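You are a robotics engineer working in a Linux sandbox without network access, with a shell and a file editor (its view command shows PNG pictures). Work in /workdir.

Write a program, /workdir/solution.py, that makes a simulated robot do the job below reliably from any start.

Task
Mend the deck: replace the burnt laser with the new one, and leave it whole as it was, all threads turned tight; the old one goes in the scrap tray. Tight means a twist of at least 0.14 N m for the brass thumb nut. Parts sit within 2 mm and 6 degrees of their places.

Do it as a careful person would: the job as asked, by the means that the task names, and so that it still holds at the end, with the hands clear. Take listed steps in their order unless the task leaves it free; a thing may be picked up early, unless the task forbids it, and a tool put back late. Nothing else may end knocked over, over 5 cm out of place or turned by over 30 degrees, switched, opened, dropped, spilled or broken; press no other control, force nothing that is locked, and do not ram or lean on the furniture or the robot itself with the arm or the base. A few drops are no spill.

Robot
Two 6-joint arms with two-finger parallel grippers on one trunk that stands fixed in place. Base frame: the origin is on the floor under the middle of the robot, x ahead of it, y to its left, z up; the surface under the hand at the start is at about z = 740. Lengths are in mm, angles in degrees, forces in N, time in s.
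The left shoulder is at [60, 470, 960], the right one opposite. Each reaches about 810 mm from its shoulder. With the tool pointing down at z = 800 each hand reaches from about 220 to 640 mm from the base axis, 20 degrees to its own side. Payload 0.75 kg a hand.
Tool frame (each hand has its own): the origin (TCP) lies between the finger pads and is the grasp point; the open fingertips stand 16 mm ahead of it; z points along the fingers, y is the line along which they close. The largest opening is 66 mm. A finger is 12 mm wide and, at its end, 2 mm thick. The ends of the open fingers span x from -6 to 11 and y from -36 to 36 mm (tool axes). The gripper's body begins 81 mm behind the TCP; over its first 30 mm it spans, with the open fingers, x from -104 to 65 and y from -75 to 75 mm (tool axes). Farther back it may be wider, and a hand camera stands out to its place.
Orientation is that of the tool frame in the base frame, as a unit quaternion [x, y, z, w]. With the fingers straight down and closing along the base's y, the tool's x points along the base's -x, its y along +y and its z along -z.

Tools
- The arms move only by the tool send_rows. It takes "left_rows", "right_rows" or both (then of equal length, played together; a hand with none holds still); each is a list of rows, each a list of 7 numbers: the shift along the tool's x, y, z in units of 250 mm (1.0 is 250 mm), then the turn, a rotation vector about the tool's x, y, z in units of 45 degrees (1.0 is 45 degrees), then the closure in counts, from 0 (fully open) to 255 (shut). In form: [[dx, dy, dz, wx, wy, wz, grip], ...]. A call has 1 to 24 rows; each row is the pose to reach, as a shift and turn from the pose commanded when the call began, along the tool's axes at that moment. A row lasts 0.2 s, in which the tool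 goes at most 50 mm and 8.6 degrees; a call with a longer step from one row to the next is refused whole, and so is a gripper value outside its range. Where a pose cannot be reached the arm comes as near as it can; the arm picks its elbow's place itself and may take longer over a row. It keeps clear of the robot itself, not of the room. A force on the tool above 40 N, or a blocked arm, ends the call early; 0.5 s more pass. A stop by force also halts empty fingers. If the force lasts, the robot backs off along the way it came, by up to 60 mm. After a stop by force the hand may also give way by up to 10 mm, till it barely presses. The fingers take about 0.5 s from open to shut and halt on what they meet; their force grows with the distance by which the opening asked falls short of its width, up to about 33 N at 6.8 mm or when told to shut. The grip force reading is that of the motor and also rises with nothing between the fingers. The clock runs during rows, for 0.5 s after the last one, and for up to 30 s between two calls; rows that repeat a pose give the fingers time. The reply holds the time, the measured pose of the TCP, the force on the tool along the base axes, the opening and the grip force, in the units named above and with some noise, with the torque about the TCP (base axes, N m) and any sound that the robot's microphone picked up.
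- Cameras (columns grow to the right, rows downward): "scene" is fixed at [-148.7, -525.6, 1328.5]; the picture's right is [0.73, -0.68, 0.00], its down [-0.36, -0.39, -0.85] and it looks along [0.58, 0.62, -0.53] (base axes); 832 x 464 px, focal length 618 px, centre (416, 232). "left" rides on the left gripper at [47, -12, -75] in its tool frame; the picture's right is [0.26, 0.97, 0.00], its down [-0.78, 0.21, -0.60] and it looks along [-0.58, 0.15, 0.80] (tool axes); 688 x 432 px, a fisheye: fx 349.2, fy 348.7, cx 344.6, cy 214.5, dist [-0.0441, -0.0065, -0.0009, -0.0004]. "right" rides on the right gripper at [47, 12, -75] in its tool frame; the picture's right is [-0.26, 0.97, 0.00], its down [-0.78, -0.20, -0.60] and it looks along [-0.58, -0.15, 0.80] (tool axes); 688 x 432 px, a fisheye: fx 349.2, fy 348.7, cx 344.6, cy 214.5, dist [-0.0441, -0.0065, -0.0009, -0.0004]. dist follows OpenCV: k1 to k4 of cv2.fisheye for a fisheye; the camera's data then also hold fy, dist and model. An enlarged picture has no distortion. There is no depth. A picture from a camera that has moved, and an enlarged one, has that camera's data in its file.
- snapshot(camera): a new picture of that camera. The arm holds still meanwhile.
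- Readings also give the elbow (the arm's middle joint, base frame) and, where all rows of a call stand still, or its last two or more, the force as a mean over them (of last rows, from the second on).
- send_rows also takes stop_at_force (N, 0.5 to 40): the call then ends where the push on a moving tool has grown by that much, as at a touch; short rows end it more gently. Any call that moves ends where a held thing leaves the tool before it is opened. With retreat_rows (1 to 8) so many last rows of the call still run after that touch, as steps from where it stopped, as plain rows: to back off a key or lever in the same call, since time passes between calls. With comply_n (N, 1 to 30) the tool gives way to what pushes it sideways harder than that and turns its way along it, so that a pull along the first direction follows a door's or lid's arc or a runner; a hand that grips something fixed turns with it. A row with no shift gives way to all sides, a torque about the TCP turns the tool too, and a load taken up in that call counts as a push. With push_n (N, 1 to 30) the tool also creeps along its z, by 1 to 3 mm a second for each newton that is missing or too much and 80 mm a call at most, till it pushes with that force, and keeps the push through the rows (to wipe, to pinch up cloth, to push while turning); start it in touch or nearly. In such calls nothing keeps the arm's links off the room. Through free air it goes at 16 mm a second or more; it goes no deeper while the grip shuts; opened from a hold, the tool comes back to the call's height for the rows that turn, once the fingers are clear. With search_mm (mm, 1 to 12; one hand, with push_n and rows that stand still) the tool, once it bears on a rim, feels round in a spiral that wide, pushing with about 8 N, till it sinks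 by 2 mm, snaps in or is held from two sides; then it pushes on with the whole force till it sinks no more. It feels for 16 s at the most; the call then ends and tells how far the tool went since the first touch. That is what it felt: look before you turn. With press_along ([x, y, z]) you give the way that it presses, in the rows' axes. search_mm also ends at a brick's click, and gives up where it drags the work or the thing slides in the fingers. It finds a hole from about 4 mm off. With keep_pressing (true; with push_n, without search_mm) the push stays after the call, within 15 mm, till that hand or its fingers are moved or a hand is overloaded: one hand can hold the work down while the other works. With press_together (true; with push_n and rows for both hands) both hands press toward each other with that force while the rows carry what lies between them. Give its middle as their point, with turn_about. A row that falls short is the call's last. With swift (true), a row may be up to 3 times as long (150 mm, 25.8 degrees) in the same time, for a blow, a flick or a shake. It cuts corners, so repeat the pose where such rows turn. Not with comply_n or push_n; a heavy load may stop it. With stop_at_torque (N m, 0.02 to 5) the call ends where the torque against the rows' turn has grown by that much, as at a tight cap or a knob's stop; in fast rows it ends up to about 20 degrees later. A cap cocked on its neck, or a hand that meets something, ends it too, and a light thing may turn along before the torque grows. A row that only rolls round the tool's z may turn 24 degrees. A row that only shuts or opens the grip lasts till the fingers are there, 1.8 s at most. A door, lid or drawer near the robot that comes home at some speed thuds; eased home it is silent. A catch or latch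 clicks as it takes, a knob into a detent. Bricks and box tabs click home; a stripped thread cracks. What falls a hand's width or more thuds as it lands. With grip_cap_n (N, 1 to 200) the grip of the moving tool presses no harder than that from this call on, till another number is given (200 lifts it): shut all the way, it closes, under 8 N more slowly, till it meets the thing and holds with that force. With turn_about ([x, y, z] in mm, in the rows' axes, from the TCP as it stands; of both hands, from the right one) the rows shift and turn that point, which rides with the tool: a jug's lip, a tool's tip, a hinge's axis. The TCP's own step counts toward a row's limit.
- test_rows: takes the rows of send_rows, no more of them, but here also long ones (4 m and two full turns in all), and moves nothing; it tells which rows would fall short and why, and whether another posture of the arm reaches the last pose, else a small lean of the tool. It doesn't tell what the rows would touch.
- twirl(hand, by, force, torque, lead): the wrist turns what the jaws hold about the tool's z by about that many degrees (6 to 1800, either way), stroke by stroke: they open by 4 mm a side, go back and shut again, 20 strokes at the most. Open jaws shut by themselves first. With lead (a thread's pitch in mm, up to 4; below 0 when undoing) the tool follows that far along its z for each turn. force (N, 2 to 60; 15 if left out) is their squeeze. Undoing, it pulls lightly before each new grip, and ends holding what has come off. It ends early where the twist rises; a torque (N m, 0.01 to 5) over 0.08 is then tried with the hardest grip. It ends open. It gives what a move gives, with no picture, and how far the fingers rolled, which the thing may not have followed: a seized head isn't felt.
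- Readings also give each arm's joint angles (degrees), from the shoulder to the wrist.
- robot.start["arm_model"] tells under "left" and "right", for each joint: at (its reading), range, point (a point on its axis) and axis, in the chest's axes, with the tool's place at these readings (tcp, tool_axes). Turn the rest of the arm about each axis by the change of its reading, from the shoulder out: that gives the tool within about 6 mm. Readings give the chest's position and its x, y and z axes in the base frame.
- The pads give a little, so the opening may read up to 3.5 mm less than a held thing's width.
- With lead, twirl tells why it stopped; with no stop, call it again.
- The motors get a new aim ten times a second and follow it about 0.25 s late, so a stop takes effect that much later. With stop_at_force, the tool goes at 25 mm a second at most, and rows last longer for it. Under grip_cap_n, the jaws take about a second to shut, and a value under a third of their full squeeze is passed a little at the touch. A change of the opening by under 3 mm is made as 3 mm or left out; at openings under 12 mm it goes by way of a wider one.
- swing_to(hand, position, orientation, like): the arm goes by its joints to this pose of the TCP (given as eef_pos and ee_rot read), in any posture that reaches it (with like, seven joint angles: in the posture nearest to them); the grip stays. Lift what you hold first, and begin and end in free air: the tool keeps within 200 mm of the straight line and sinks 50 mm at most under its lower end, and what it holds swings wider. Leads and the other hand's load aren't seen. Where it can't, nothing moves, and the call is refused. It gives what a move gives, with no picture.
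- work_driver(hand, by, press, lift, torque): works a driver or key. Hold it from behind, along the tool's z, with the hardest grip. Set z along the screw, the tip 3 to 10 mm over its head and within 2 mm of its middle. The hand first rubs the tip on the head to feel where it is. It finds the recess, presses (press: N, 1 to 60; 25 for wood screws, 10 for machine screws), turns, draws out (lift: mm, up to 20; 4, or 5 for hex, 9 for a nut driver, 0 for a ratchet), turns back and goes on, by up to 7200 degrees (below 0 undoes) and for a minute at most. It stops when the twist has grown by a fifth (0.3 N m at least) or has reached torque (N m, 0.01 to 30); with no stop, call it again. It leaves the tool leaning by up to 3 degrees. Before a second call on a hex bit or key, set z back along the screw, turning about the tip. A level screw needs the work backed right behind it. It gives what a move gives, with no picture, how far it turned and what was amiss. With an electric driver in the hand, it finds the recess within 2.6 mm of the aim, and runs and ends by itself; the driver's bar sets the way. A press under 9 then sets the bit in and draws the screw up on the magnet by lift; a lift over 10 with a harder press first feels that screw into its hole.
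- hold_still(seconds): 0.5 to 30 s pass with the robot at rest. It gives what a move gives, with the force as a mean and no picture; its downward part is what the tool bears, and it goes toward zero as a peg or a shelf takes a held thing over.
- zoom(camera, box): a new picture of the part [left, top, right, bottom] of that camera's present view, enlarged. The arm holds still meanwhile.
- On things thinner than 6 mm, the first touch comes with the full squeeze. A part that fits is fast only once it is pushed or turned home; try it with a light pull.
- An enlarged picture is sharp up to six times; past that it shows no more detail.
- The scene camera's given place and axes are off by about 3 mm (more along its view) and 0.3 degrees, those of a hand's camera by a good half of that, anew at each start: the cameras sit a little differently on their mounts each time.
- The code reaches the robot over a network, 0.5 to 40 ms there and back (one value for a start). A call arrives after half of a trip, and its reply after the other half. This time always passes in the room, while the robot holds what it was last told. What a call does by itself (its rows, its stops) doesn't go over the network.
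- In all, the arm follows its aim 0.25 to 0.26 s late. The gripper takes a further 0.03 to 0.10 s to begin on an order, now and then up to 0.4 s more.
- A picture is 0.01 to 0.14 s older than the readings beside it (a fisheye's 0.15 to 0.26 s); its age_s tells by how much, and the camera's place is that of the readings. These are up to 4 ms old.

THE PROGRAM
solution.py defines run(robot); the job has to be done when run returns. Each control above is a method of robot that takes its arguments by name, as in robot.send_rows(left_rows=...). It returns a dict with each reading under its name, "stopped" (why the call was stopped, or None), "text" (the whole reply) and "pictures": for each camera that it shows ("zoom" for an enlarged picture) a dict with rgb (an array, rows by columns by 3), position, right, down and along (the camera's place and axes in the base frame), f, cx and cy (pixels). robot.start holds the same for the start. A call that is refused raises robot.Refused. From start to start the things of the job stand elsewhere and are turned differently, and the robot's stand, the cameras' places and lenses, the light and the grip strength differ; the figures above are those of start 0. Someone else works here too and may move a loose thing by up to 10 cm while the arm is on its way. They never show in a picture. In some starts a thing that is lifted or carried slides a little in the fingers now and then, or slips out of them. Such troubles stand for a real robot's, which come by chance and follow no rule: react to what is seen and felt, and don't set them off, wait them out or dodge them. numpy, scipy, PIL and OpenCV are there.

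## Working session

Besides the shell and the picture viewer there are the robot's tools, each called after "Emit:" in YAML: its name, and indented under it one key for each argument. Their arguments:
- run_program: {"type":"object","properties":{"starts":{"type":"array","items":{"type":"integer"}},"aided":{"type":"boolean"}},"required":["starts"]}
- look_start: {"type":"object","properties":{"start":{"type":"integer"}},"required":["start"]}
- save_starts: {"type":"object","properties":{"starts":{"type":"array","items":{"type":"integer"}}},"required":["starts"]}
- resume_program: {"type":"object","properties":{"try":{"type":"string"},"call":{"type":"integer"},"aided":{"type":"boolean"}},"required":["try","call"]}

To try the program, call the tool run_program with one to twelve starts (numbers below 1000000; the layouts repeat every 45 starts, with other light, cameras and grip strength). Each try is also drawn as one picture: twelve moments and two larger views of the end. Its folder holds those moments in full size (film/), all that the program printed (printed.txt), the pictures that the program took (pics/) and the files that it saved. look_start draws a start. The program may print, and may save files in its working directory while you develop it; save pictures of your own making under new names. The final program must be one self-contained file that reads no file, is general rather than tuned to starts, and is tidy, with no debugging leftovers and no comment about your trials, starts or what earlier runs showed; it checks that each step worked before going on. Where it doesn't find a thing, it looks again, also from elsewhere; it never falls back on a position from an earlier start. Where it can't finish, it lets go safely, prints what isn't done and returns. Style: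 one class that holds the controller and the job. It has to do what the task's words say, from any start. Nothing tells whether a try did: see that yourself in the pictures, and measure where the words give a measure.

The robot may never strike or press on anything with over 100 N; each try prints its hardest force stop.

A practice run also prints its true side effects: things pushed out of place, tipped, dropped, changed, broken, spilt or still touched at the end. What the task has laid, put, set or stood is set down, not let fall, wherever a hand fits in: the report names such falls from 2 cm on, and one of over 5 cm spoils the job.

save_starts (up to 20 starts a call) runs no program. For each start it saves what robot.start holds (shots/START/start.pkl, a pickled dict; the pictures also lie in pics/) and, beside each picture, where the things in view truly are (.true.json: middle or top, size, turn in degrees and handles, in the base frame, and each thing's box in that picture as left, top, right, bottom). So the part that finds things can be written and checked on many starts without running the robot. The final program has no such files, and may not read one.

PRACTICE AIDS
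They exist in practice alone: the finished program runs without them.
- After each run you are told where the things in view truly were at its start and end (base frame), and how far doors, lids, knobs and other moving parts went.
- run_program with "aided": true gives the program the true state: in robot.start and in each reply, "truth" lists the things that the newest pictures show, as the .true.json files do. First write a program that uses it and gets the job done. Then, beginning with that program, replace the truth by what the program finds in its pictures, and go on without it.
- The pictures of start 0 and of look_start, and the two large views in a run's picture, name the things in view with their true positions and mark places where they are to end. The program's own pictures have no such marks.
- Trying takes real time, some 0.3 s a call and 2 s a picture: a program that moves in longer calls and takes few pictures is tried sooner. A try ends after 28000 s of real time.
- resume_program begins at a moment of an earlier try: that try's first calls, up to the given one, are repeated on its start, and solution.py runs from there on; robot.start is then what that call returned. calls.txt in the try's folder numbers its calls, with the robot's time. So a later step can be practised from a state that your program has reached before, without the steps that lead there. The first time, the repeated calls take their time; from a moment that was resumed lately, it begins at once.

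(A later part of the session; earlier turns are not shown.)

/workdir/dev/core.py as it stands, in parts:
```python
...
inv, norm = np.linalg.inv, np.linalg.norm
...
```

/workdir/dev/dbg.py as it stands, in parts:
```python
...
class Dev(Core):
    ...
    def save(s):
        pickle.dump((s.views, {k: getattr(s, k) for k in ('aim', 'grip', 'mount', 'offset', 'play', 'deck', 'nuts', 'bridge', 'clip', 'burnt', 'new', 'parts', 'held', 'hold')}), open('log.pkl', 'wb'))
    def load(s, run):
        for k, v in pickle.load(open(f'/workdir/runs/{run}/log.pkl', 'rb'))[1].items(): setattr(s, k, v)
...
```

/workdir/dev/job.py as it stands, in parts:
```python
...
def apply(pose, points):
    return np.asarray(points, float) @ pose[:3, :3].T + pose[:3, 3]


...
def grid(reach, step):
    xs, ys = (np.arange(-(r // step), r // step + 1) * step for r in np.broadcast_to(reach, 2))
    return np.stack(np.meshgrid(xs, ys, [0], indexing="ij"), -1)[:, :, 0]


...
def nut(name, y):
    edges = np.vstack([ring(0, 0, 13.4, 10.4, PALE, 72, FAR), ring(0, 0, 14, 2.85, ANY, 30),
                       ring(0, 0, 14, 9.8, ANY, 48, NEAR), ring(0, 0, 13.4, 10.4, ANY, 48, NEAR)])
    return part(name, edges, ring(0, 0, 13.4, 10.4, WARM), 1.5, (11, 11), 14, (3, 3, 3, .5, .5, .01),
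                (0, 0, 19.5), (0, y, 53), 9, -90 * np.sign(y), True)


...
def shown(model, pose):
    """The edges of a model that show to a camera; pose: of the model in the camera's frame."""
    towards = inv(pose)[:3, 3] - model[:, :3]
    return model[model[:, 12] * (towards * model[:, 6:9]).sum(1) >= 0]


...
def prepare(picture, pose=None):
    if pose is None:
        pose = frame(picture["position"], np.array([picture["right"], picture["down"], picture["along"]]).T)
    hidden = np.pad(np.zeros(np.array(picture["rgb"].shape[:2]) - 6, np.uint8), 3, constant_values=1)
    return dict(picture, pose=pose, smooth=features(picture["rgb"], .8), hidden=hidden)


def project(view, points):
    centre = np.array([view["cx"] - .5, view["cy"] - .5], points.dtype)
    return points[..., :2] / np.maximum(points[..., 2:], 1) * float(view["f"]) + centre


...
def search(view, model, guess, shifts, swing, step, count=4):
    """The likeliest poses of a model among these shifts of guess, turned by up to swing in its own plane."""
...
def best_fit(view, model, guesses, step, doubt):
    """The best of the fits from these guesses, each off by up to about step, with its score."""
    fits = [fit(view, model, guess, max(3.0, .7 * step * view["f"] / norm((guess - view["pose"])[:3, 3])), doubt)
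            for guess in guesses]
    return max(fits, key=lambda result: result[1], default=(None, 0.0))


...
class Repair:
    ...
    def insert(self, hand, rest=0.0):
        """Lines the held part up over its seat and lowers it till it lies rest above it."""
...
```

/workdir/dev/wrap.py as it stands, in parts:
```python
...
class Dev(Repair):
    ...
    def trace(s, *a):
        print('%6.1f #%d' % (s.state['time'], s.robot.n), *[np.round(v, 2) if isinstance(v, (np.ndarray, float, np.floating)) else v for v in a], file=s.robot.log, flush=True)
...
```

```bash
cd /workdir && grep -v " est \|settle\|clasp\|stroke" runs/024_start0/trace.txt | awk '$1+0>195 && $1+0<270 || $1+0>370 && $1+0<440 || $1+0>655 || /#.*send_rows|#.*hold/' | cut -c1-200; ls runs/024_start0; cat runs/024_start0/printed.txt | head -30
```

```text
 219.9 #133 see left nut 0.56 [-0.63  0.88 -0.31] [ 0.02 -0.03  0.  ]
 219.9 #134 deck left 8 0.68 [-0.26  1.07  0.35] [-0.11  0.04  0.35]
 222.0 #137 spot left nut [315.  91.] 0.05 16.74
 223.0 #138 !!!!! recover
 223.5 #139 !!!!! recover
 229.5 #145 scan left nut 3607 0.72 [276.13 107.93 748.75] 0.0
 232.2 #148 see left nut 0.48 [-1.54 -0.22 -3.07] [0.04 0.01 0.  ]
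 235.0 #151 see left nut 0.0 [ 7.5  3.  -0. ] [ 0.  0. -0.]
 235.0 #151 !!!!! recover
 240.8 #156 scan left nut 4453 0.67 [249.13  57.61 748.77] 0.0
 243.4 #159 see left nut 0.48 [-0.83 -1.74 -2.68] [0.04 0.01 0.  ]
 246.3 #162 see left nut 0.46 [-0.52  0.17 -1.39] [ 0.05 -0.01 -0.  ]
 254.0 #170 see left nut 0.44 [-0.55 -0.16  0.11] [ 0.04 -0.04  0.  ]
 256.6 #173 spot left nut [267. 115.] 0.16 17.62
 260.5 #176 put left nut [ 0.68 -1.83  2.98 -0.23 -0.07  0.12]
 264.0 #180 see left nut 0.46 [-0.59 -0.29  0.12] [0.02 0.   0.  ]
 264.0 #180 ===== take_off bridge
   #219 send_rows ['heard: pop']
 371.9 #276 put burnt laser [-0.87  0.49  0.61  0.16  0.27  0.1 ]
 375.4 #280 see burnt laser 0.78 [-0.09  0.56  0.38] [ 0.51 -0.08  0.09]
 375.4 #280 ===== install new laser
 381.6 #285 see new laser 0.82 [-0.47  2.86  1.58] [ 1.52  0.22 -0.59]
 384.2 #288 see new laser 0.8 [ 0.19 -0.16 -0.72] [ 0.11 -0.    0.02]
 391.4 #295 see new laser 0.8 [ 0.78 -0.01  0.35] [-0.17 -0.3  -0.08]
   #296 send_rows ['stopped in row 5 (right hand): the held thing left the tool; the commanded pose is now the measured one']
 393.6 #296 !!!!! recover
 399.1 #302 scan new laser 1469 0.77 [ 346.6  -277.33  747.75] -55.42
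 402.3 #305 see new laser 0.82 [-0.42  0.11  0.96] [1.32 0.14 0.1 ]
 404.9 #308 see new laser 0.8 [ 0.19  0.18 -0.36] [0.04 0.06 0.05]
 411.3 #314 see new laser 0.8 [-0.05 -0.4  -0.29] [ 0.05 -0.27 -0.1 ]
 416.3 #318 see new laser 0.79 [-0.02  0.02 -0.  ] [0.01 0.02 0.02]
 416.3 #319 deck right 8 0.78 [-0.09 -0.03  0.08] [-0.04  0.11 -0.05]
 420.1 #322 deck right 8 0.78 [ 0.04 -0.1   0.12] [ 0.06 -0.02 -0.03]
 420.1 #323 see new laser 0.79 [-0.01 -0.01  0.01] [-0.01  0.03  0.  ]
 426.5 #332 deck right 8 0.77 [-0.    0.08 -0.49] [-0.05 -0.05  0.14]
 426.5 #333 see new laser 0.79 [-0.01 -0.01  0.01] [-0.02  0.02  0.  ]
 426.5 #333 hover [0.42 0.23 0.26 0.07 0.12 0.05]
 428.6 #335 arc [ 0.42  0.65 -5.03 -0.01  0.1   0.06]
 430.9 #337 down new laser [-0.4  -0.08 -0.38 -0.    0.28  0.08]
 434.4 #341 deck right 8 0.75 [0.32 0.11 0.68] [ 0.07 -0.    0.  ]
 434.4 #342 see new laser 0.81 [ 0.16  0.46 -0.1 ] [ 0.82  0.3  -0.05]
 434.4 #342 ===== install clip
 438.9 #346 see clip 0.87 [-0.83  0.08 -0.35] [-0.33 -0.26 -0.13]
   #373 send_rows ['heard: snap']
   #504 send_rows ['stopped in row 24 (right hand): the torque grew by the amount asked; the commanded pose is now the measured one']
 655.2 #537 see left nut 0.48 [0.86 0.66 0.26] [-0.  0. -0.]
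 658.0 #540 see left nut 0.45 [-0.73 -0.5  -0.84] [ 0.02 -0.01  0.  ]
 663.5 #545 see left nut 0.38 [0.25 0.21 1.01] [-0.02  0.01 -0.  ]
 667.5 #549 see left nut 0.33 [0.19 0.52 1.24] [-0.03 -0.02 -0.  ]
 667.5 #550 deck left 8 0.69 [ 1.52 -0.17 -0.29] [ 0.16  0.08 -0.57]
 670.3 #553 deck left 8 0.69 [-0.02 -0.26  0.24] [-0.07  0.03 -0.  ]
 670.3 #554 see left nut 0.31 [0.17 0.69 1.46] [-0.02 -0.02 -0.  ]
 670.3 #554 !!!!! recover
 673.0 #558 see left nut 0.33 [0.23 0.47 1.17] [-0.04 -0.02 -0.  ]
 673.0 #559 deck left 8 0.7 [ 0.15 -0.25  0.21] [-0.09  0.02  0.  ]
 676.0 #562 deck left 8 0.69 [-0.47  0.09 -0.23] [ 0.08  0.07 -0.06]
 676.0 #563 see left nut 0.33 [0.16 0.49 1.28] [-0.05 -0.02 -0.  ]
 676.0 #563 !!!!! recover
 678.7 #567 see left nut 0.33 [0.22 0.52 1.22] [-0.03 -0.02 -0.  ]
 678.7 #568 deck left 8 0.7 [ 0.61 -0.15  0.14] [-0.07  0.02  0.03]
 681.5 #571 deck left 8 0.7 [-0.53  0.15 -0.13] [ 0.04 -0.03  0.  ]
 681.5 #572 see left nut 0.31 [0.18 0.61 1.33] [-0.04 -0.03 -0.  ]
 681.5 #572 !!!!! recover
 684.2 #576 see left nut 0.32 [0.22 0.61 1.35] [-0.03 -0.02 -0.  ]
 684.2 #577 deck left 8 0.7 [ 0.43  0.06 -0.11] [ 0.05 -0.01 -0.02]
 687.2 #580 deck left 8 0.7 [-0.7  -0.25  0.06] [-0.09 -0.01 -0.09]
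 687.2 #581 see left nut 0.31 [0.15 0.52 1.29] [-0.06 -0.02 -0.  ]
 687.2 #581 !!!!! recover
 690.4 #585 see left nut 0.33 [0.24 0.63 1.42] [-0.03 -0.01 -0.  ]
 690.4 #586 deck left 8 0.7 [0.6  0.46 0.14] [0.03 0.04 0.15]
 693.2 #589 deck left 8 0.7 [-0.18 -0.16  0.04] [-0.   -0.02 -0.13]
 693.2 #590 see left nut 0.32 [0.16 0.7  1.46] [-0.03 -0.03 -0.  ]
 693.2 #590 !!!!! recover
 695.9 #594 see left nut 0.32 [0.24 0.7  1.52] [-0.03 -0.01 -0.  ]
 695.9 #595 deck left 8 0.7 [ 0.42  0.03 -0.21] [0.   0.08 0.1 ]
 698.6 #598 deck left 8 0.69 [-0.5  -0.12  0.25] [ 0.02 -0.07 -0.1 ]
 698.6 #599 see left nut 0.32 [0.16 0.56 1.35] [-0.07 -0.02 -0.  ]
 698.6 #599 ===== empty_hands
 700.6 #602 spot left nut [318.  94.] 0.48 17.11
 704.5 #605 put left nut [ 0.39 -1.18  3.2  -0.18 -0.12  0.18]
 708.0 #609 see left nut 0.46 [ 0.74 -0.07 -0.02] [ 0.02 -0.03 -0.  ]
 708.0 #609 ===== withdraw
calls.txt
film
film.png
log.pkl
pics
printed.txt
solution.py
trace.txt
223 s: the left nut slipped from the left hand
224 s: stopped (left hand): the held thing left the tool; the commanded pose is now the measured one
235 s: the left nut is not where it was
394 s: the new laser slipped from the right hand
670 s: the left nut is not to be seen in the fingers
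676 s: the left nut is not to be seen in the fingers
682 s: the left nut is not to be seen in the fingers
687 s: the left nut is not to be seen in the fingers
693 s: the left nut is not to be seen in the fingers
699 s: the left nut is not to be seen in the fingers
Not done: fasten the left nut; push the deck back
```

View /workdir/runs/024_start0/film.png

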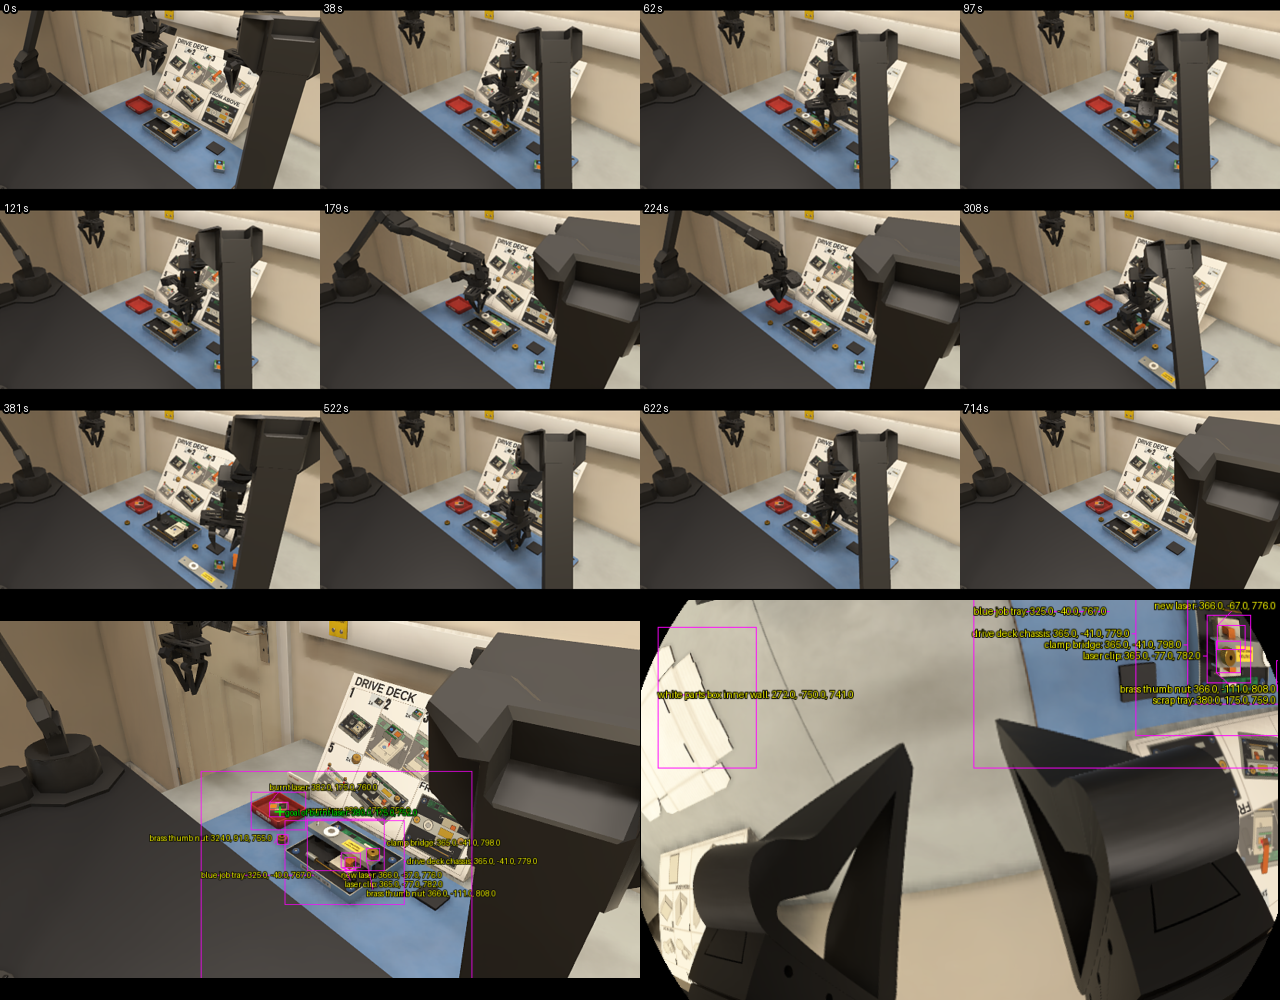

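```bash
cd /workdir && cat mont.py; ls runs/024_start0/pics | head -20; ls runs/024_start0/pics | wc -l; head -5 runs/024_start0/calls.txt; sed -n 130,142p runs/024_start0/calls.txt | cut -c1-200
```

```text
import sys
from PIL import Image, ImageDraw
out,cols=sys.argv[1],int(sys.argv[2]); sc=float(sys.argv[3]); fs=sys.argv[4:]
ims=[Image.open(f).convert('RGB') for f in fs]
ims=[i.resize((int(i.width*sc),int(i.height*sc)),Image.LANCZOS) for i in ims]
w=max(i.width for i in ims);h=max(i.height for i in ims)
W=Image.new('RGB',(w*cols,h*((len(ims)+cols-1)//cols)))
for k,i in enumerate(ims):
    ImageDraw.Draw(i).text((3,3),fs[k].split('/')[-1],fill=(255,255,0))
    W.paste(i,((k%cols)*w,(k//cols)*h))
W.save(out)
000_left.json
000_left.png
000_right.json
000_right.png
000_scene.json
000_scene.png
007_zoom.json
007_zoom.png
010_zoom.json
010_zoom.png
014_zoom.json
014_zoom.png
019_zoom.json
019_zoom.png
023_zoom.json
023_zoom.png
027_zoom.json
027_zoom.png
031_zoom.json
031_zoom.png
256
1 2.9 s swing_to
2 4.2 s send_rows
3 5.0 s swing_to
4 6.7 s send_rows
5 7.8 s hold_still
130 217.3 s send_rows
131 218.9 s send_rows
132 219.9 s hold_still
133 219.9 s zoom
134 220.0 s zoom
135 221.0 s send_rows
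136 222.0 s hold_still
137 222.0 s zoom
138 223.0 s send_rows
139 223.5 s swing_to
140 224.3 s swing_to
141 225.4 s send_rows
142 227.0 s send_rows
```

```bash
cd /workdir && cat > m.sh <<'E'
#!/bin/bash
# m.sh run cols cell n1 n2 ... : montage of zooms, each scaled into a cell
python3 - "$@" <<'P'
import sys,glob
from PIL import Image, ImageDraw
run,cols,cell=sys.argv[1],int(sys.argv[2]),int(sys.argv[3]); ns=sys.argv[4:]
W=Image.new('RGB',(cell*cols,int(cell*.8)*((len(ns)+cols-1)//cols)))
for k,n in enumerate(ns):
    r=run
    if ':' in n: r,n=n.split(':')
    f=glob.glob(f'/workdir/runs/{r}/pics/{int(n):03d}_*.png')
    if not f: print('none',n); continue
    i=Image.open(f[0]).convert('RGB'); s=min(cell/i.width,cell*.8/i.height); i=i.resize((int(i.width*s),int(i.height*s)),Image.LANCZOS)
    ImageDraw.Draw(i).text((3,3),n,fill=(255,255,0)); W.paste(i,((k%cols)*cell,(k//cols)*int(cell*.8)))
W.save('/workdir/pics/m.png')
P
E
chmod +x m.sh; ./m.sh 024_start0 4 380 133 145 148 151 159 162 170 180 537 545 554 024_start21:536
```

```text
none 133
none 145
none 148
none 151
none 159
none 170
none 180
none 537
none 545
none 554
none 536
```

View /workdir/pics/m.png

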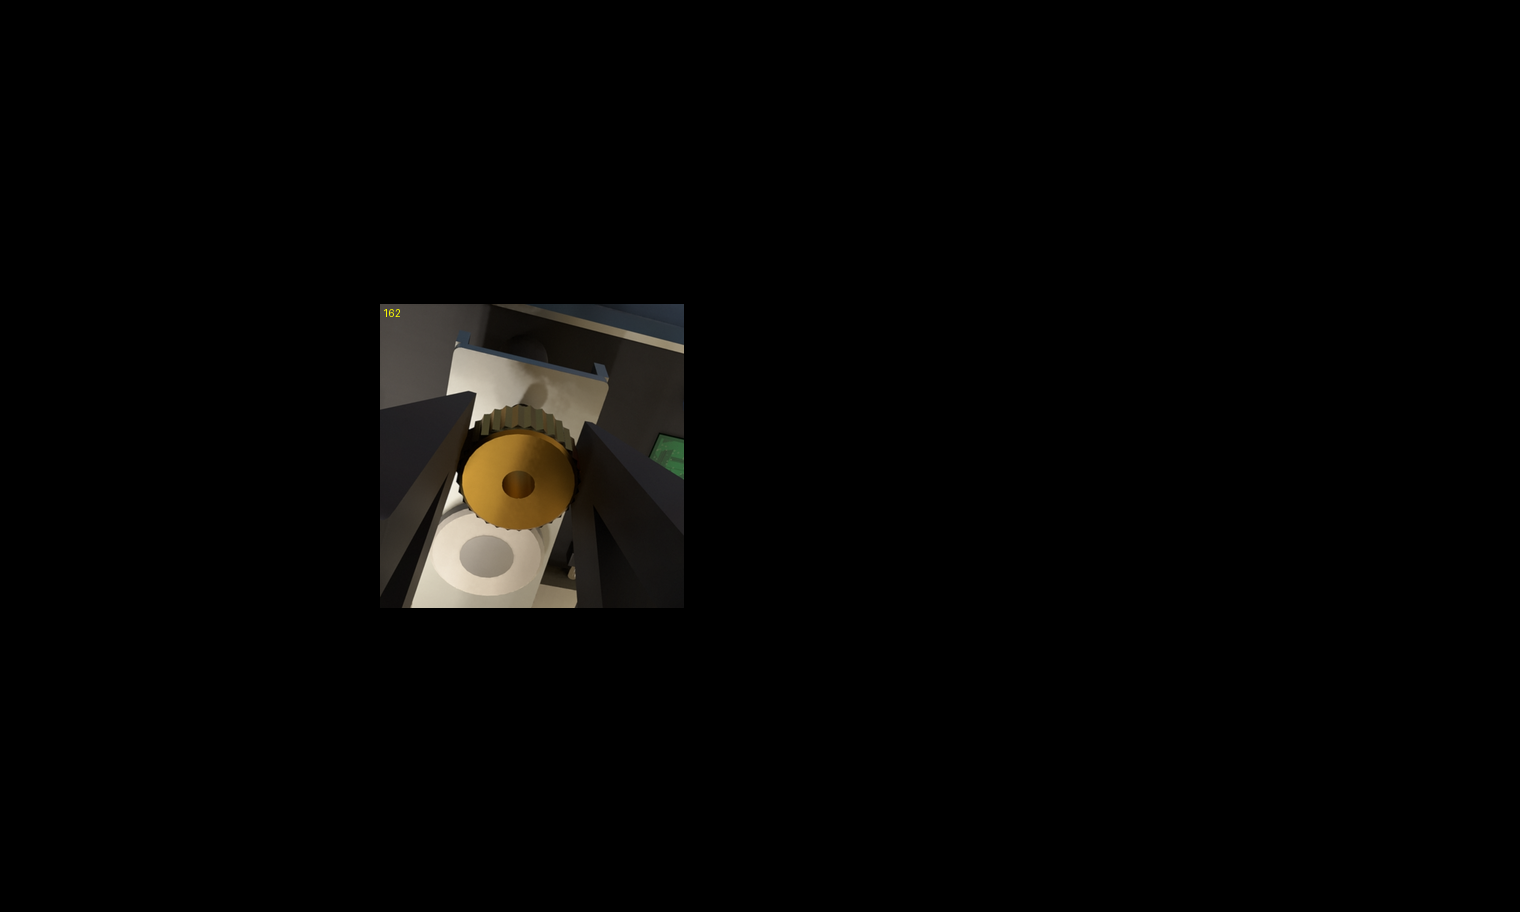

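```bash
cd /workdir && cat > dev/lab2.py <<'E'
import sys,glob,pickle,os
import numpy as np, cv2
from PIL import Image, ImageDraw
sys.path.insert(0,'/workdir/dev')
import job as J
_c={}
def log(run):
    if run not in _c:
        views,marks,final=pickle.load(open(f'/workdir/runs/{run}/log.pkl','rb'))
        fs=sorted(glob.glob(f'/workdir/runs/{run}/pics/*_zoom.png'),key=lambda f:int(os.path.basename(f).split('_')[0]))
        fs=fs[len(fs)-len(views):]
        for v,f in zip(views,fs): v['file']=f
        _c[run]=({v['n']:v for v in views},marks,final)
    return _c[run]
def view(run,n,whole=False):
    v=log(run)[0][n]; rgb=np.array(Image.open(v['file']).convert('RGB'))
    w=J.prepare(dict(v,rgb=rgb),v['pose']); w['whole']=w['hidden']
    if not whole: w['hidden']=np.unpackbits(v['mask'])[:rgb.shape[0]*rgb.shape[1]].reshape(rgb.shape[:2])
    return w
def draw(v,models=()):
    im=Image.fromarray(v['rgb']).copy(); d=ImageDraw.Draw(im)
    for m,pose,col in models:
        p=np.linalg.inv(v['pose'])@pose; m=J.shown(m,p)
        for x,y in J.project(v,J.apply(p,m[:,:3])): d.ellipse([x-1,y-1,x+1,y+1],fill=col)
    return im
def sheet(ims,cols=4,cell=380,labels=None,out='/workdir/pics/m.png'):
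    h=int(cell*.85); W=Image.new('RGB',(cell*cols,h*((len(ims)+cols-1)//cols)))
    for k,i in enumerate(ims):
        s=min(cell/i.width,h/i.height); i=i.resize((int(i.width*s),int(i.height*s)),Image.LANCZOS)
        if labels: ImageDraw.Draw(i).text((3,3),str(labels[k]),fill=(255,255,0))
        W.paste(i,((k%cols)*cell,(k//cols)*h))
    W.save(out)
if __name__=='__main__':
    run,cols,cell=sys.argv[1],int(sys.argv[2]),int(sys.argv[3]); ims=[];ls=[]
    for n in sys.argv[4:]:
        r=run
        if ':' in n: r,n=n.split(':')
        ims.append(Image.open(log(r)[0][int(n)]['file']).convert('RGB')); ls.append(n)
    sheet(ims,cols,cell,ls)
E
cat > m.sh <<'E'
#!/bin/bash
cd /workdir; python3 dev/lab2.py "$@"
E
./m.sh 024_start0 4 380 133 145 148 151 159 162 170 180 537 545 554 024_start21:536
```

```text
(no output)
```

View /workdir/pics/m.png

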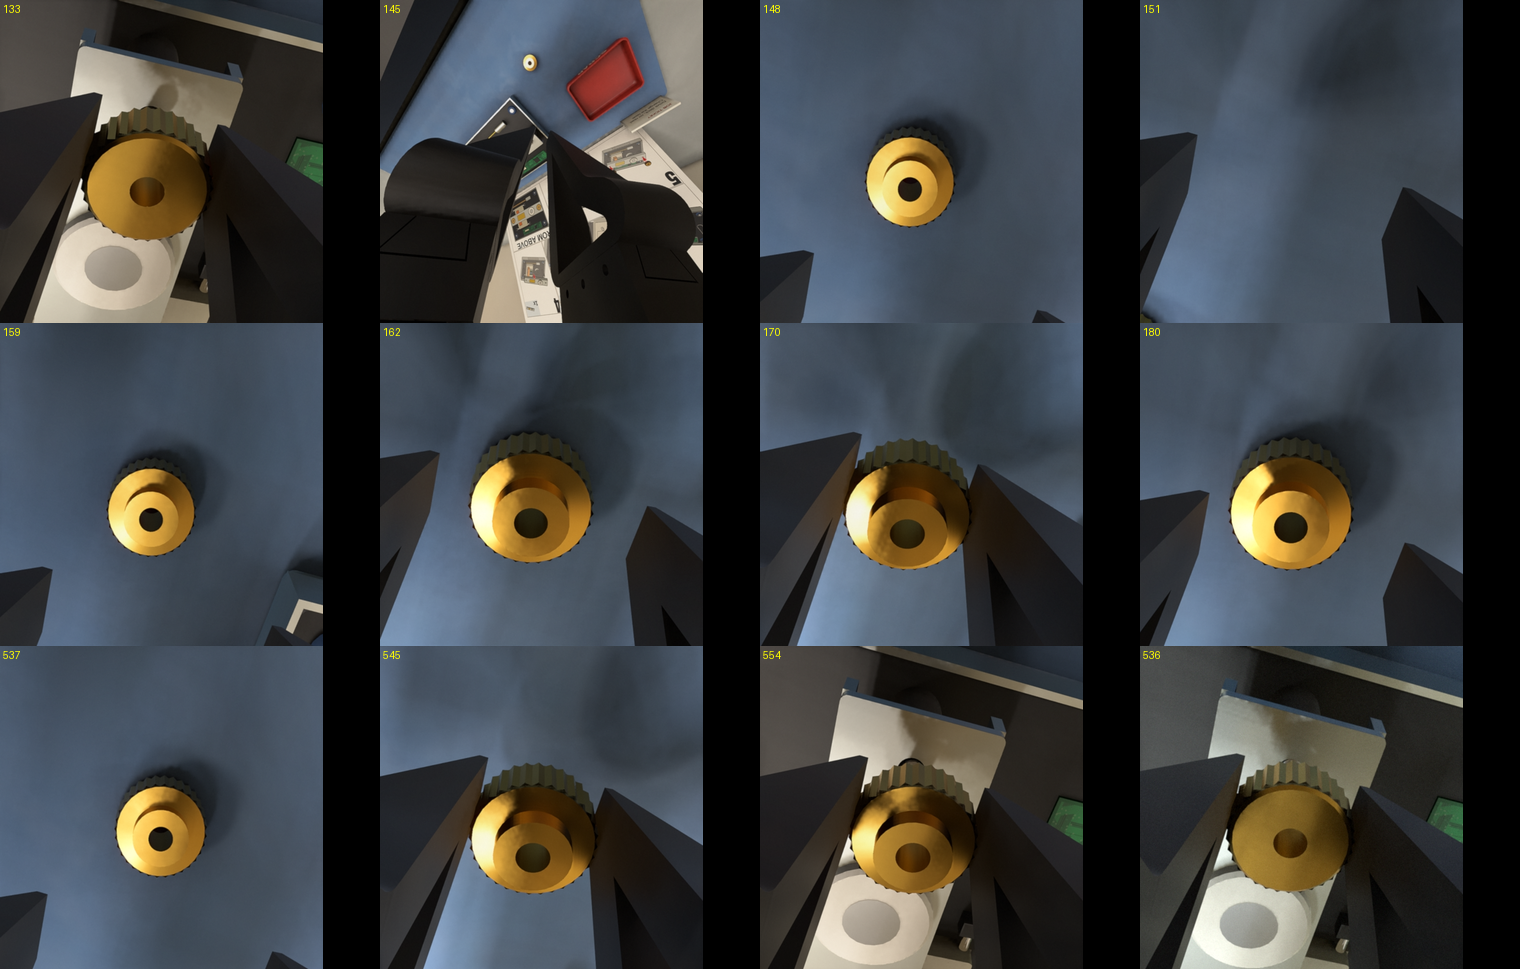

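```bash
cd /workdir && for s in 6 41; do echo "== $s"; grep -B7 -A2 "recover" runs/024_start$s/trace.txt | grep -v " est " | cut -c1-150 | head -60; grep "tighten\|stroke.*True\|shift\|stopped\|heard" runs/024_start$s/trace.txt | cut -c1-170; done
```

```text
== 6
  70.0 #49 clasp right nut 20.7
  78.9 #55 settle 2 [ 1.94  2.44  4.13 -0.2  -0.17 -0.12]
  80.0 #56 clasp right nut 20.7
  89.7 #61 settle 2 [-0.55  0.3   0.67 -0.61  0.27  0.27]
  90.8 #62 clasp right nut 20.1
 101.3 #68 settle 2 [-1.   -0.57 -6.14 -0.91  0.34  0.05]
 102.4 #69 clasp right nut 0.0
 102.4 #69 !!!!! recover
 112.5 #75 deck right 8 0.64 [ -2.85 -10.15  -0.46] [-0.05 -0.04 -2.65]
--
 593.5 #496 deck right 8 0.64 [-0.13 -0.02  0.17] [0.12 0.04 0.14]
 593.5 #497 see right nut 0.52 [ 0.16  0.1  -2.64] [-0.03  0.04  0.  ]
 599.5 #505 settle 7 [ 0.56 -0.1  -0.25  0.21  0.1  -0.08]
 600.5 #507 deck right 8 0.64 [0.03 0.03 0.02] [-0.07  0.05 -0.03]
 600.5 #508 see right nut 0.43 [-0.02 -0.02  0.06] [-0.    0.02  0.  ]
 600.5 #508 !!!!! recover
 603.9 #513 see right nut 0.43 [ 0.05  0.3  -0.71] [-0.04  0.03  0.  ]
 603.9 #514 deck right 8 0.64 [ 0.42 -0.09  0.21] [-0.   -0.02 -0.11]
--
 606.9 #517 deck right 8 0.64 [-0.37  0.11 -0.28] [0.05 0.02 0.08]
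 606.9 #518 see right nut 0.49 [-0.03  0.01 -0.07] [-0.02  0.06  0.  ]
 613.0 #526 settle 7 [ 0.85  1.24  0.81 -0.29  0.4   0.02]
 614.0 #528 deck right 8 0.64 [ 0.12 -0.19  0.16] [-0.03  0.01 -0.03]
 614.0 #529 see right nut 0.44 [-0.02 -0.02  0.13] [-0.01  0.02  0.  ]
 614.0 #529 !!!!! recover
 617.4 #534 see right nut 0.42 [ 0.08  0.25 -0.56] [-0.04  0.01  0.  ]
 617.4 #535 deck right 8 0.64 [0.14 0.33 0.14] [ 0.04 -0.01  0.03]
 620.1 #538 deck right 8 0.64 [-0.06 -0.07  0.72] [ 0.02  0.01 -0.03]
 620.1 #539 see right nut 0.44 [-0.01  0.03 -0.03] [-0.01  0.03  0.  ]
 620.1 #539 !!!!! recover
 622.8 #543 see right nut 0.44 [ 0.09  0.29 -0.67] [-0.04  0.02  0.  ]
 622.8 #544 deck right 8 0.64 [ 0.03  0.09 -0.59] [ 0.02 -0.07 -0.03]
 625.5 #547 deck right 8 0.64 [ 0.04 -0.62 -0.45] [-0.08  0.04  0.13]
 625.5 #548 see right nut 0.44 [-0.02  0.11 -0.2 ] [-0.01  0.06  0.  ]
 625.5 #548 !!!!! recover
 628.4 #552 see right nut 0.42 [ 0.04  0.24 -0.51] [-0.03  0.02  0.  ]
 628.4 #553 deck right 8 0.64 [-0.01  0.25  0.26] [-0.05  0.01 -0.1 ]
  32.0 #22 shift [-55 -10   0]
   #221 send_rows ['heard: pop']
   #387 send_rows ['heard: snap']
heard: snap
   #616 send_rows ['stopped in row 23 (right hand): the torque grew by the amount asked; the commanded pose is now the measured one']
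 738.8 #616 stroke 2186.62 20.4 -0.13 71.32 True
 756.2 #637 tighten 0.03 [0.19 0.19 0.19 0.19 0.16 0.18 0.2  0.26 0.29] 20.4
   #720 send_rows ['stopped in row 6 (left hand): the torque grew by the amount asked; the commanded pose is now the measured one']
 883.5 #720 stroke 2190.83 20.7 -0.23 72.71 True
 896.6 #736 tighten 0.04 [0.25 0.24 0.34] 20.4
== 41
 138.3 #89 deck right 8 0.64 [ 0.31 -0.42  0.13] [ 0.   -0.11  0.01]
 143.0 #94 settle 3 [ 0.62 -0.38 -0.8  -0.22 -0.04  0.11]
 144.2 #95 clasp left nut 20.8
 152.8 #99 settle 1 [-0.2   0.19  0.37 -0.39  0.06  0.15]
 153.9 #100 clasp left nut 0.0
 153.9 #100 !!!!! recover
 158.4 #105 deck right 8 0.23 [ -9.18 -12.53  -1.67] [ 0.64 -0.13 -1.66]
 158.4 #106 deck right 115 0.64 [ -5.2  -15.98   0.39] [0.02 0.12 1.71]
   #198 send_rows ['heard: pop']
   #366 send_rows ['heard: snap']
heard: snap
   #494 send_rows ['stopped in row 22 (right hand): the torque grew by the amount asked; the commanded pose is now the measured one']
 625.8 #494 stroke 2203.83 20.3 -0.2 70.99 True
 649.9 #523 tighten 0.05 [0.17 0.13 0.14 0.15 0.13 0.1  0.04 0.03 0.05 0.06 0.12 0.15 0.16 0.24 0.25 0.22] 20.3
   #602 send_rows ['stopped in row 12 (right hand): the torque grew by the amount asked; the commanded pose is now the measured one']
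 775.3 #602 stroke 2195.45 20.3 -0.15 71.47 True
 798.1 #630 tighten 0.05 [0.04 0.08 0.11 0.07 0.08 0.16 0.13 0.16 0.13 0.19 0.14 0.17 0.16 0.22 0.19 0.26 0.21] 20.3
```

```bash
cd /workdir && for s in 6 41; do echo "== $s"; grep " est \|=====" runs/024_start$s/trace.txt | awk '/=====/{n=$0; next} {t=$0; sub(/.*true /,"",t); sub(/\).*/,"",t); if (t!=p) print $1,$2,t,"   ",n; p=t}' | cut -c1-120; done
```

```text
== 6
11.9 #9 ([465.0, 60.0], 0.0        0.0 #0 ===== survey
55.0 #38 ([423.0, 58.0], 2.0       32.0 #22 ===== draw_near
112.5 #75 ([420.0, 48.0], -1.0       55.0 #38 ===== take_off right nut
173.4 #114 ([420.0, 46.0], -1.0       55.0 #38 ===== take_off right nut
273.0 #177 ([421.0, 46.0], -1.0      182.5 #124 ===== take_off left nut
312.7 #213 ([420.0, 47.0], -1.0      308.4 #209 ===== take_off clip
337.2 #238 ([419.0, 47.0], -1.0      332.8 #234 ===== scrap
743.8 #621 ([420.0, 46.0], -1.0      568.0 #474 ===== fasten right nut
888.1 #725 ([420.0, 47.0], -1.0      758.2 #639 ===== fasten left nut
919.1 #754 ([457.0, 47.0], -1.0      898.8 #738 ===== put_back
932.2 #769 ([457.0, 48.0], -2.0      898.8 #738 ===== put_back
== 41
11.8 #9 ([465.0, -140.0], 0.0        0.0 #0 ===== survey
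117.3 #71 ([465.0, -141.0], 0.0       33.4 #22 ===== take_off right nut
158.4 #106 ([460.0, -157.0], 2.0      127.4 #81 ===== take_off left nut
234.9 #154 ([458.0, -159.0], 3.0      127.4 #81 ===== take_off left nut
466.6 #371 ([459.0, -159.0], 3.0      417.2 #317 ===== install clip
631.1 #499 ([458.0, -159.0], 2.0      514.1 #421 ===== fasten right nut
780.0 #607 ([458.0, -159.0], 3.0      653.1 #525 ===== fasten left nut
```

```bash
cd /workdir && awk '$1+0>28 && $1+0<115' runs/024_start6/trace.txt | cut -c1-170; echo; awk '$1+0>126 && $1+0<240' runs/024_start41/trace.txt | cut -c1-170; sed -n 46,70p runs/024_start6/calls.txt | tr '\n' ';'
```

```text
  28.1 #19 deck right 115 0.63 [-11.45   9.3    2.95] [ 1.78  2.82 -0.39]
  28.1 #19     est [470.12  58.03] 0.1 true ([465.0, 60.0], 0.0) [ 0.52  0.09  0.48 -3.34 -0.87  0.39]
  32.0 #22 leaflet 122.88
  32.0 #22 ===== draw_near
  32.0 #22 shift [-55 -10   0]
  41.4 #26 deck left 8 0.79 [-1.69 -2.29 -0.43] [-0.24 -0.07  0.06]
  41.4 #26     est [469.29  58.48] 0.18 true ([465.0, 60.0], 0.0) [ 0.37  0.48 -0.74 -1.03 -0.53 -1.9 ]
  43.5 #29 deck left 8 0.8 [-0.14  0.18 -0.  ] [0.03 0.02 0.  ]
  43.5 #29     est [469.27  58.5 ] 0.19 true ([465.0, 60.0], 0.0) [ 0.37  0.49 -0.77 -1.03 -0.55 -1.91]
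  46.9 #32 settle 2 [ 0.35 -0.34 -0.08 -0.01  0.08  0.07]
  48.0 #33 clasp bridge 33.3
  55.0 #38 deck left 8 0.79 [ 1.32  0.33 -0.17] [ 0.07 -0.14  0.81]
  55.0 #38     est [426.69  55.85] 1.93 true ([423.0, 58.0], 2.0) [ 0.36  0.41 -0.66 -1.19 -0.54 -1.79]
  55.0 #38 ===== take_off right nut
  64.0 #42 deck right 8 0.64 [ 2.05 -0.83 -1.66] [ 0.48 -0.04 -0.1 ]
  64.0 #42     est [426.24  53.23] 1.56 true ([423.0, 58.0], 2.0) [ 0.76 -0.53  1.25 -3.61 -0.63  0.92]
  65.8 #45 deck right 8 0.65 [-0.37 -0.05  0.11] [ 0.03 -0.05  0.05]
  65.8 #45     est [426.28  53.05] 1.47 true ([423.0, 58.0], 2.0) [ 0.73 -0.39  1.01 -3.6  -0.46  1.03]
  68.8 #48 settle 2 [-0.19  0.02 -0.88 -0.41  0.24  0.08]
  70.0 #49 clasp right nut 20.7
  78.9 #55 settle 2 [ 1.94  2.44  4.13 -0.2  -0.17 -0.12]
  80.0 #56 clasp right nut 20.7
  89.7 #61 settle 2 [-0.55  0.3   0.67 -0.61  0.27  0.27]
  90.8 #62 clasp right nut 20.1
 101.3 #68 settle 2 [-1.   -0.57 -6.14 -0.91  0.34  0.05]
 102.4 #69 clasp right nut 0.0
 102.4 #69 !!!!! recover
 112.5 #75 deck right 8 0.64 [ -2.85 -10.15  -0.46] [-0.05 -0.04 -2.65]
 112.5 #75     est [418.03  44.43] 1.05 true ([420.0, 48.0], -1.0) [ 1.06 -0.72  1.57 -3.55 -0.73 -0.87]
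 114.4 #78 deck right 8 0.65 [-0.48 -0.07  0.24] [ 0.05 -0.01  0.  ]
 114.4 #78     est [421.27  44.76] -0.12 true ([420.0, 48.0], -1.0) [ 0.92 -0.06  0.32 -3.57 -0.1   0.16]

 127.4 #81 see right nut 0.64 [0.57 0.77 0.37] [-0.02 -0.01 -0.  ]
 127.4 #81 ===== take_off left nut
 136.3 #86 deck right 8 0.64 [ 1.13  0.01 -1.02] [ 0.02 -0.33 -0.06]
 136.3 #86     est [ 464.51 -141.72] 0.36 true ([465.0, -141.0], 0.0) [-0.04 -0.11  0.24 -0.02  0.12  3.27]
 138.3 #89 deck right 8 0.64 [ 0.31 -0.42  0.13] [ 0.   -0.11  0.01]
 138.3 #89     est [ 464.11 -142.16] 0.33 true ([465.0, -141.0], 0.0) [-0.03 -0.13  0.29  0.06  0.17  3.3 ]
 143.0 #94 settle 3 [ 0.62 -0.38 -0.8  -0.22 -0.04  0.11]
 144.2 #95 clasp left nut 20.8
 152.8 #99 settle 1 [-0.2   0.19  0.37 -0.39  0.06  0.15]
 153.9 #100 clasp left nut 0.0
 153.9 #100 !!!!! recover
 158.4 #105 deck right 8 0.23 [ -9.18 -12.53  -1.67] [ 0.64 -0.13 -1.66]
 158.4 #106 deck right 115 0.64 [ -5.2  -15.98   0.39] [0.02 0.12 1.71]
 158.4 #106     est [ 459.36 -158.46] 1.95 true ([460.0, -157.0], 2.0) [-0.03 -0.19  0.48 -0.04 -0.04  3.39]
 161.2 #109 deck right 8 0.64 [-0.03 -0.01 -0.18] [-0.02 -0.08  0.09]
 161.2 #109     est [ 459.26 -158.43] 2.0 true ([460.0, -157.0], 2.0) [-0.06 -0.14  0.35  0.03  0.09  3.39]
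 165.3 #113 settle 3 [ 0.51  0.66  0.27 -0.31  0.07  0.04]
 166.5 #114 clasp left nut 20.5
 174.6 #117 settle 0 [-0.04  0.85  1.13 -0.39  0.37 -0.  ]
 175.8 #118 clasp left nut 20.5
 185.4 #123 settle 2 [-0.17  0.09  0.39 -0.76  0.56  0.  ]
 186.6 #124 clasp left nut 20.5
 197.2 #130 settle 2 [ 0.08  0.45  1.24 -1.07  0.91 -0.26]
 198.3 #131 clasp left nut 20.8
 208.9 #137 settle 2 [ 2.68  2.44  4.45  0.09 -0.29  0.1 ]
 210.0 #138 clasp left nut 20.8
 220.9 #144 settle 2 [ 0.75  0.6   1.32 -0.7   0.46 -0.1 ]
 222.1 #145 clasp left nut 20.3
 230.2 #148 settle 0 [ 0.03  0.79  1.02 -0.76  0.56  0.  ]
 231.4 #149 clasp left nut 20.3
 234.9 #153 see left nut 0.63 [-2.62 -1.87 -0.73] [ 0.03 -0.04  0.  ]
 234.9 #154 deck right 8 0.65 [-1.76 -1.85  0.04] [-0.03 -0.11  0.99]
 234.9 #154     est [ 458.75 -159.06] 2.53 true ([458.0, -159.0], 3.0) [-0.14  0.46 -0.79  0.13  0.69  3.76]
 237.0 #157 spot left nut [336. -92.] 1.71 15.3
46 67.4 s send_rows;47 68.1 s send_rows;48 68.8 s send_rows;49 70.0 s send_rows;50 71.7 s send_rows;51 73.1 s send_rows;52 76.6 s send_rows;53 77.3 s send_rows;54 78.2 s send_rows;55 78.9 s send_rows;56 80.0 s send_rows;57 83.5 s send_rows;58 84.7 s send_rows;59 88.3 s send_rows;60 89.0 s send_rows;61 89.7 s send_rows;62 90.8 s send_rows;63 94.5 s send_rows;64 95.7 s send_rows;65 99.2 s send_rows;66 99.9 s send_rows;67 100.6 s send_rows;68 101.3 s send_rows;69 102.4 s send_rows;70 103.6 s send_rows;
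```

```bash
cd /workdir && cat > /tmp/a.py <<'E'
import sys; sys.path.insert(0,'/workdir/dev')
from lab2 import *
import re
np.set_printoptions(precision=2,suppress=True,linewidth=200)
N=J.nut('n',-70)
items=[]
for s in (0,6,21,41):
    run=f'024_start{s}'
    for l in open(f'runs/{run}/trace.txt'):
        m=re.match(r'\s*[\d.]+ #(\d+) see (\w+ nut) ([\d.]+)',l)
        if m: items.append((run,int(m[1]),m[2],float(m[3])))
print(len(items))
ims=[];ls=[]
for run,n,name,sc in items:
    if (run,n) in [('024_start6',k) for k in (497,508)]+[('024_start21',k) for k in (67,76,420,436,132)]+[('024_start41',153)]+[('024_start0',k) for k in (162,170,554,537)]:
        v=view(run,n,True); g=v['places'][name]
        gs=J.search(v,N.rough,g,J.grid(8,1.5),0,1.5); p,sc2=J.best_fit(v,N.edges,gs+[g],1.5,N.doubt)
        im=draw(v,[(N.edges,p,(0,255,0))]); c=J.project(v,J.apply(np.linalg.inv(v['pose'])@p,[[0,0,10]]))[0]; r=v['f']*16/np.linalg.norm((p-v['pose'])[:3,3])
        ims.append(im.crop((c[0]-r,c[1]-r,c[0]+r,c[1]+r))); ls.append(f'{run[-2:]} {n} {sc2:.2f} {v["rgb"].shape} {v["f"]:.0f}')
sheet(ims,4,400,ls)
E
python3 /tmp/a.py
```

```text
89
```

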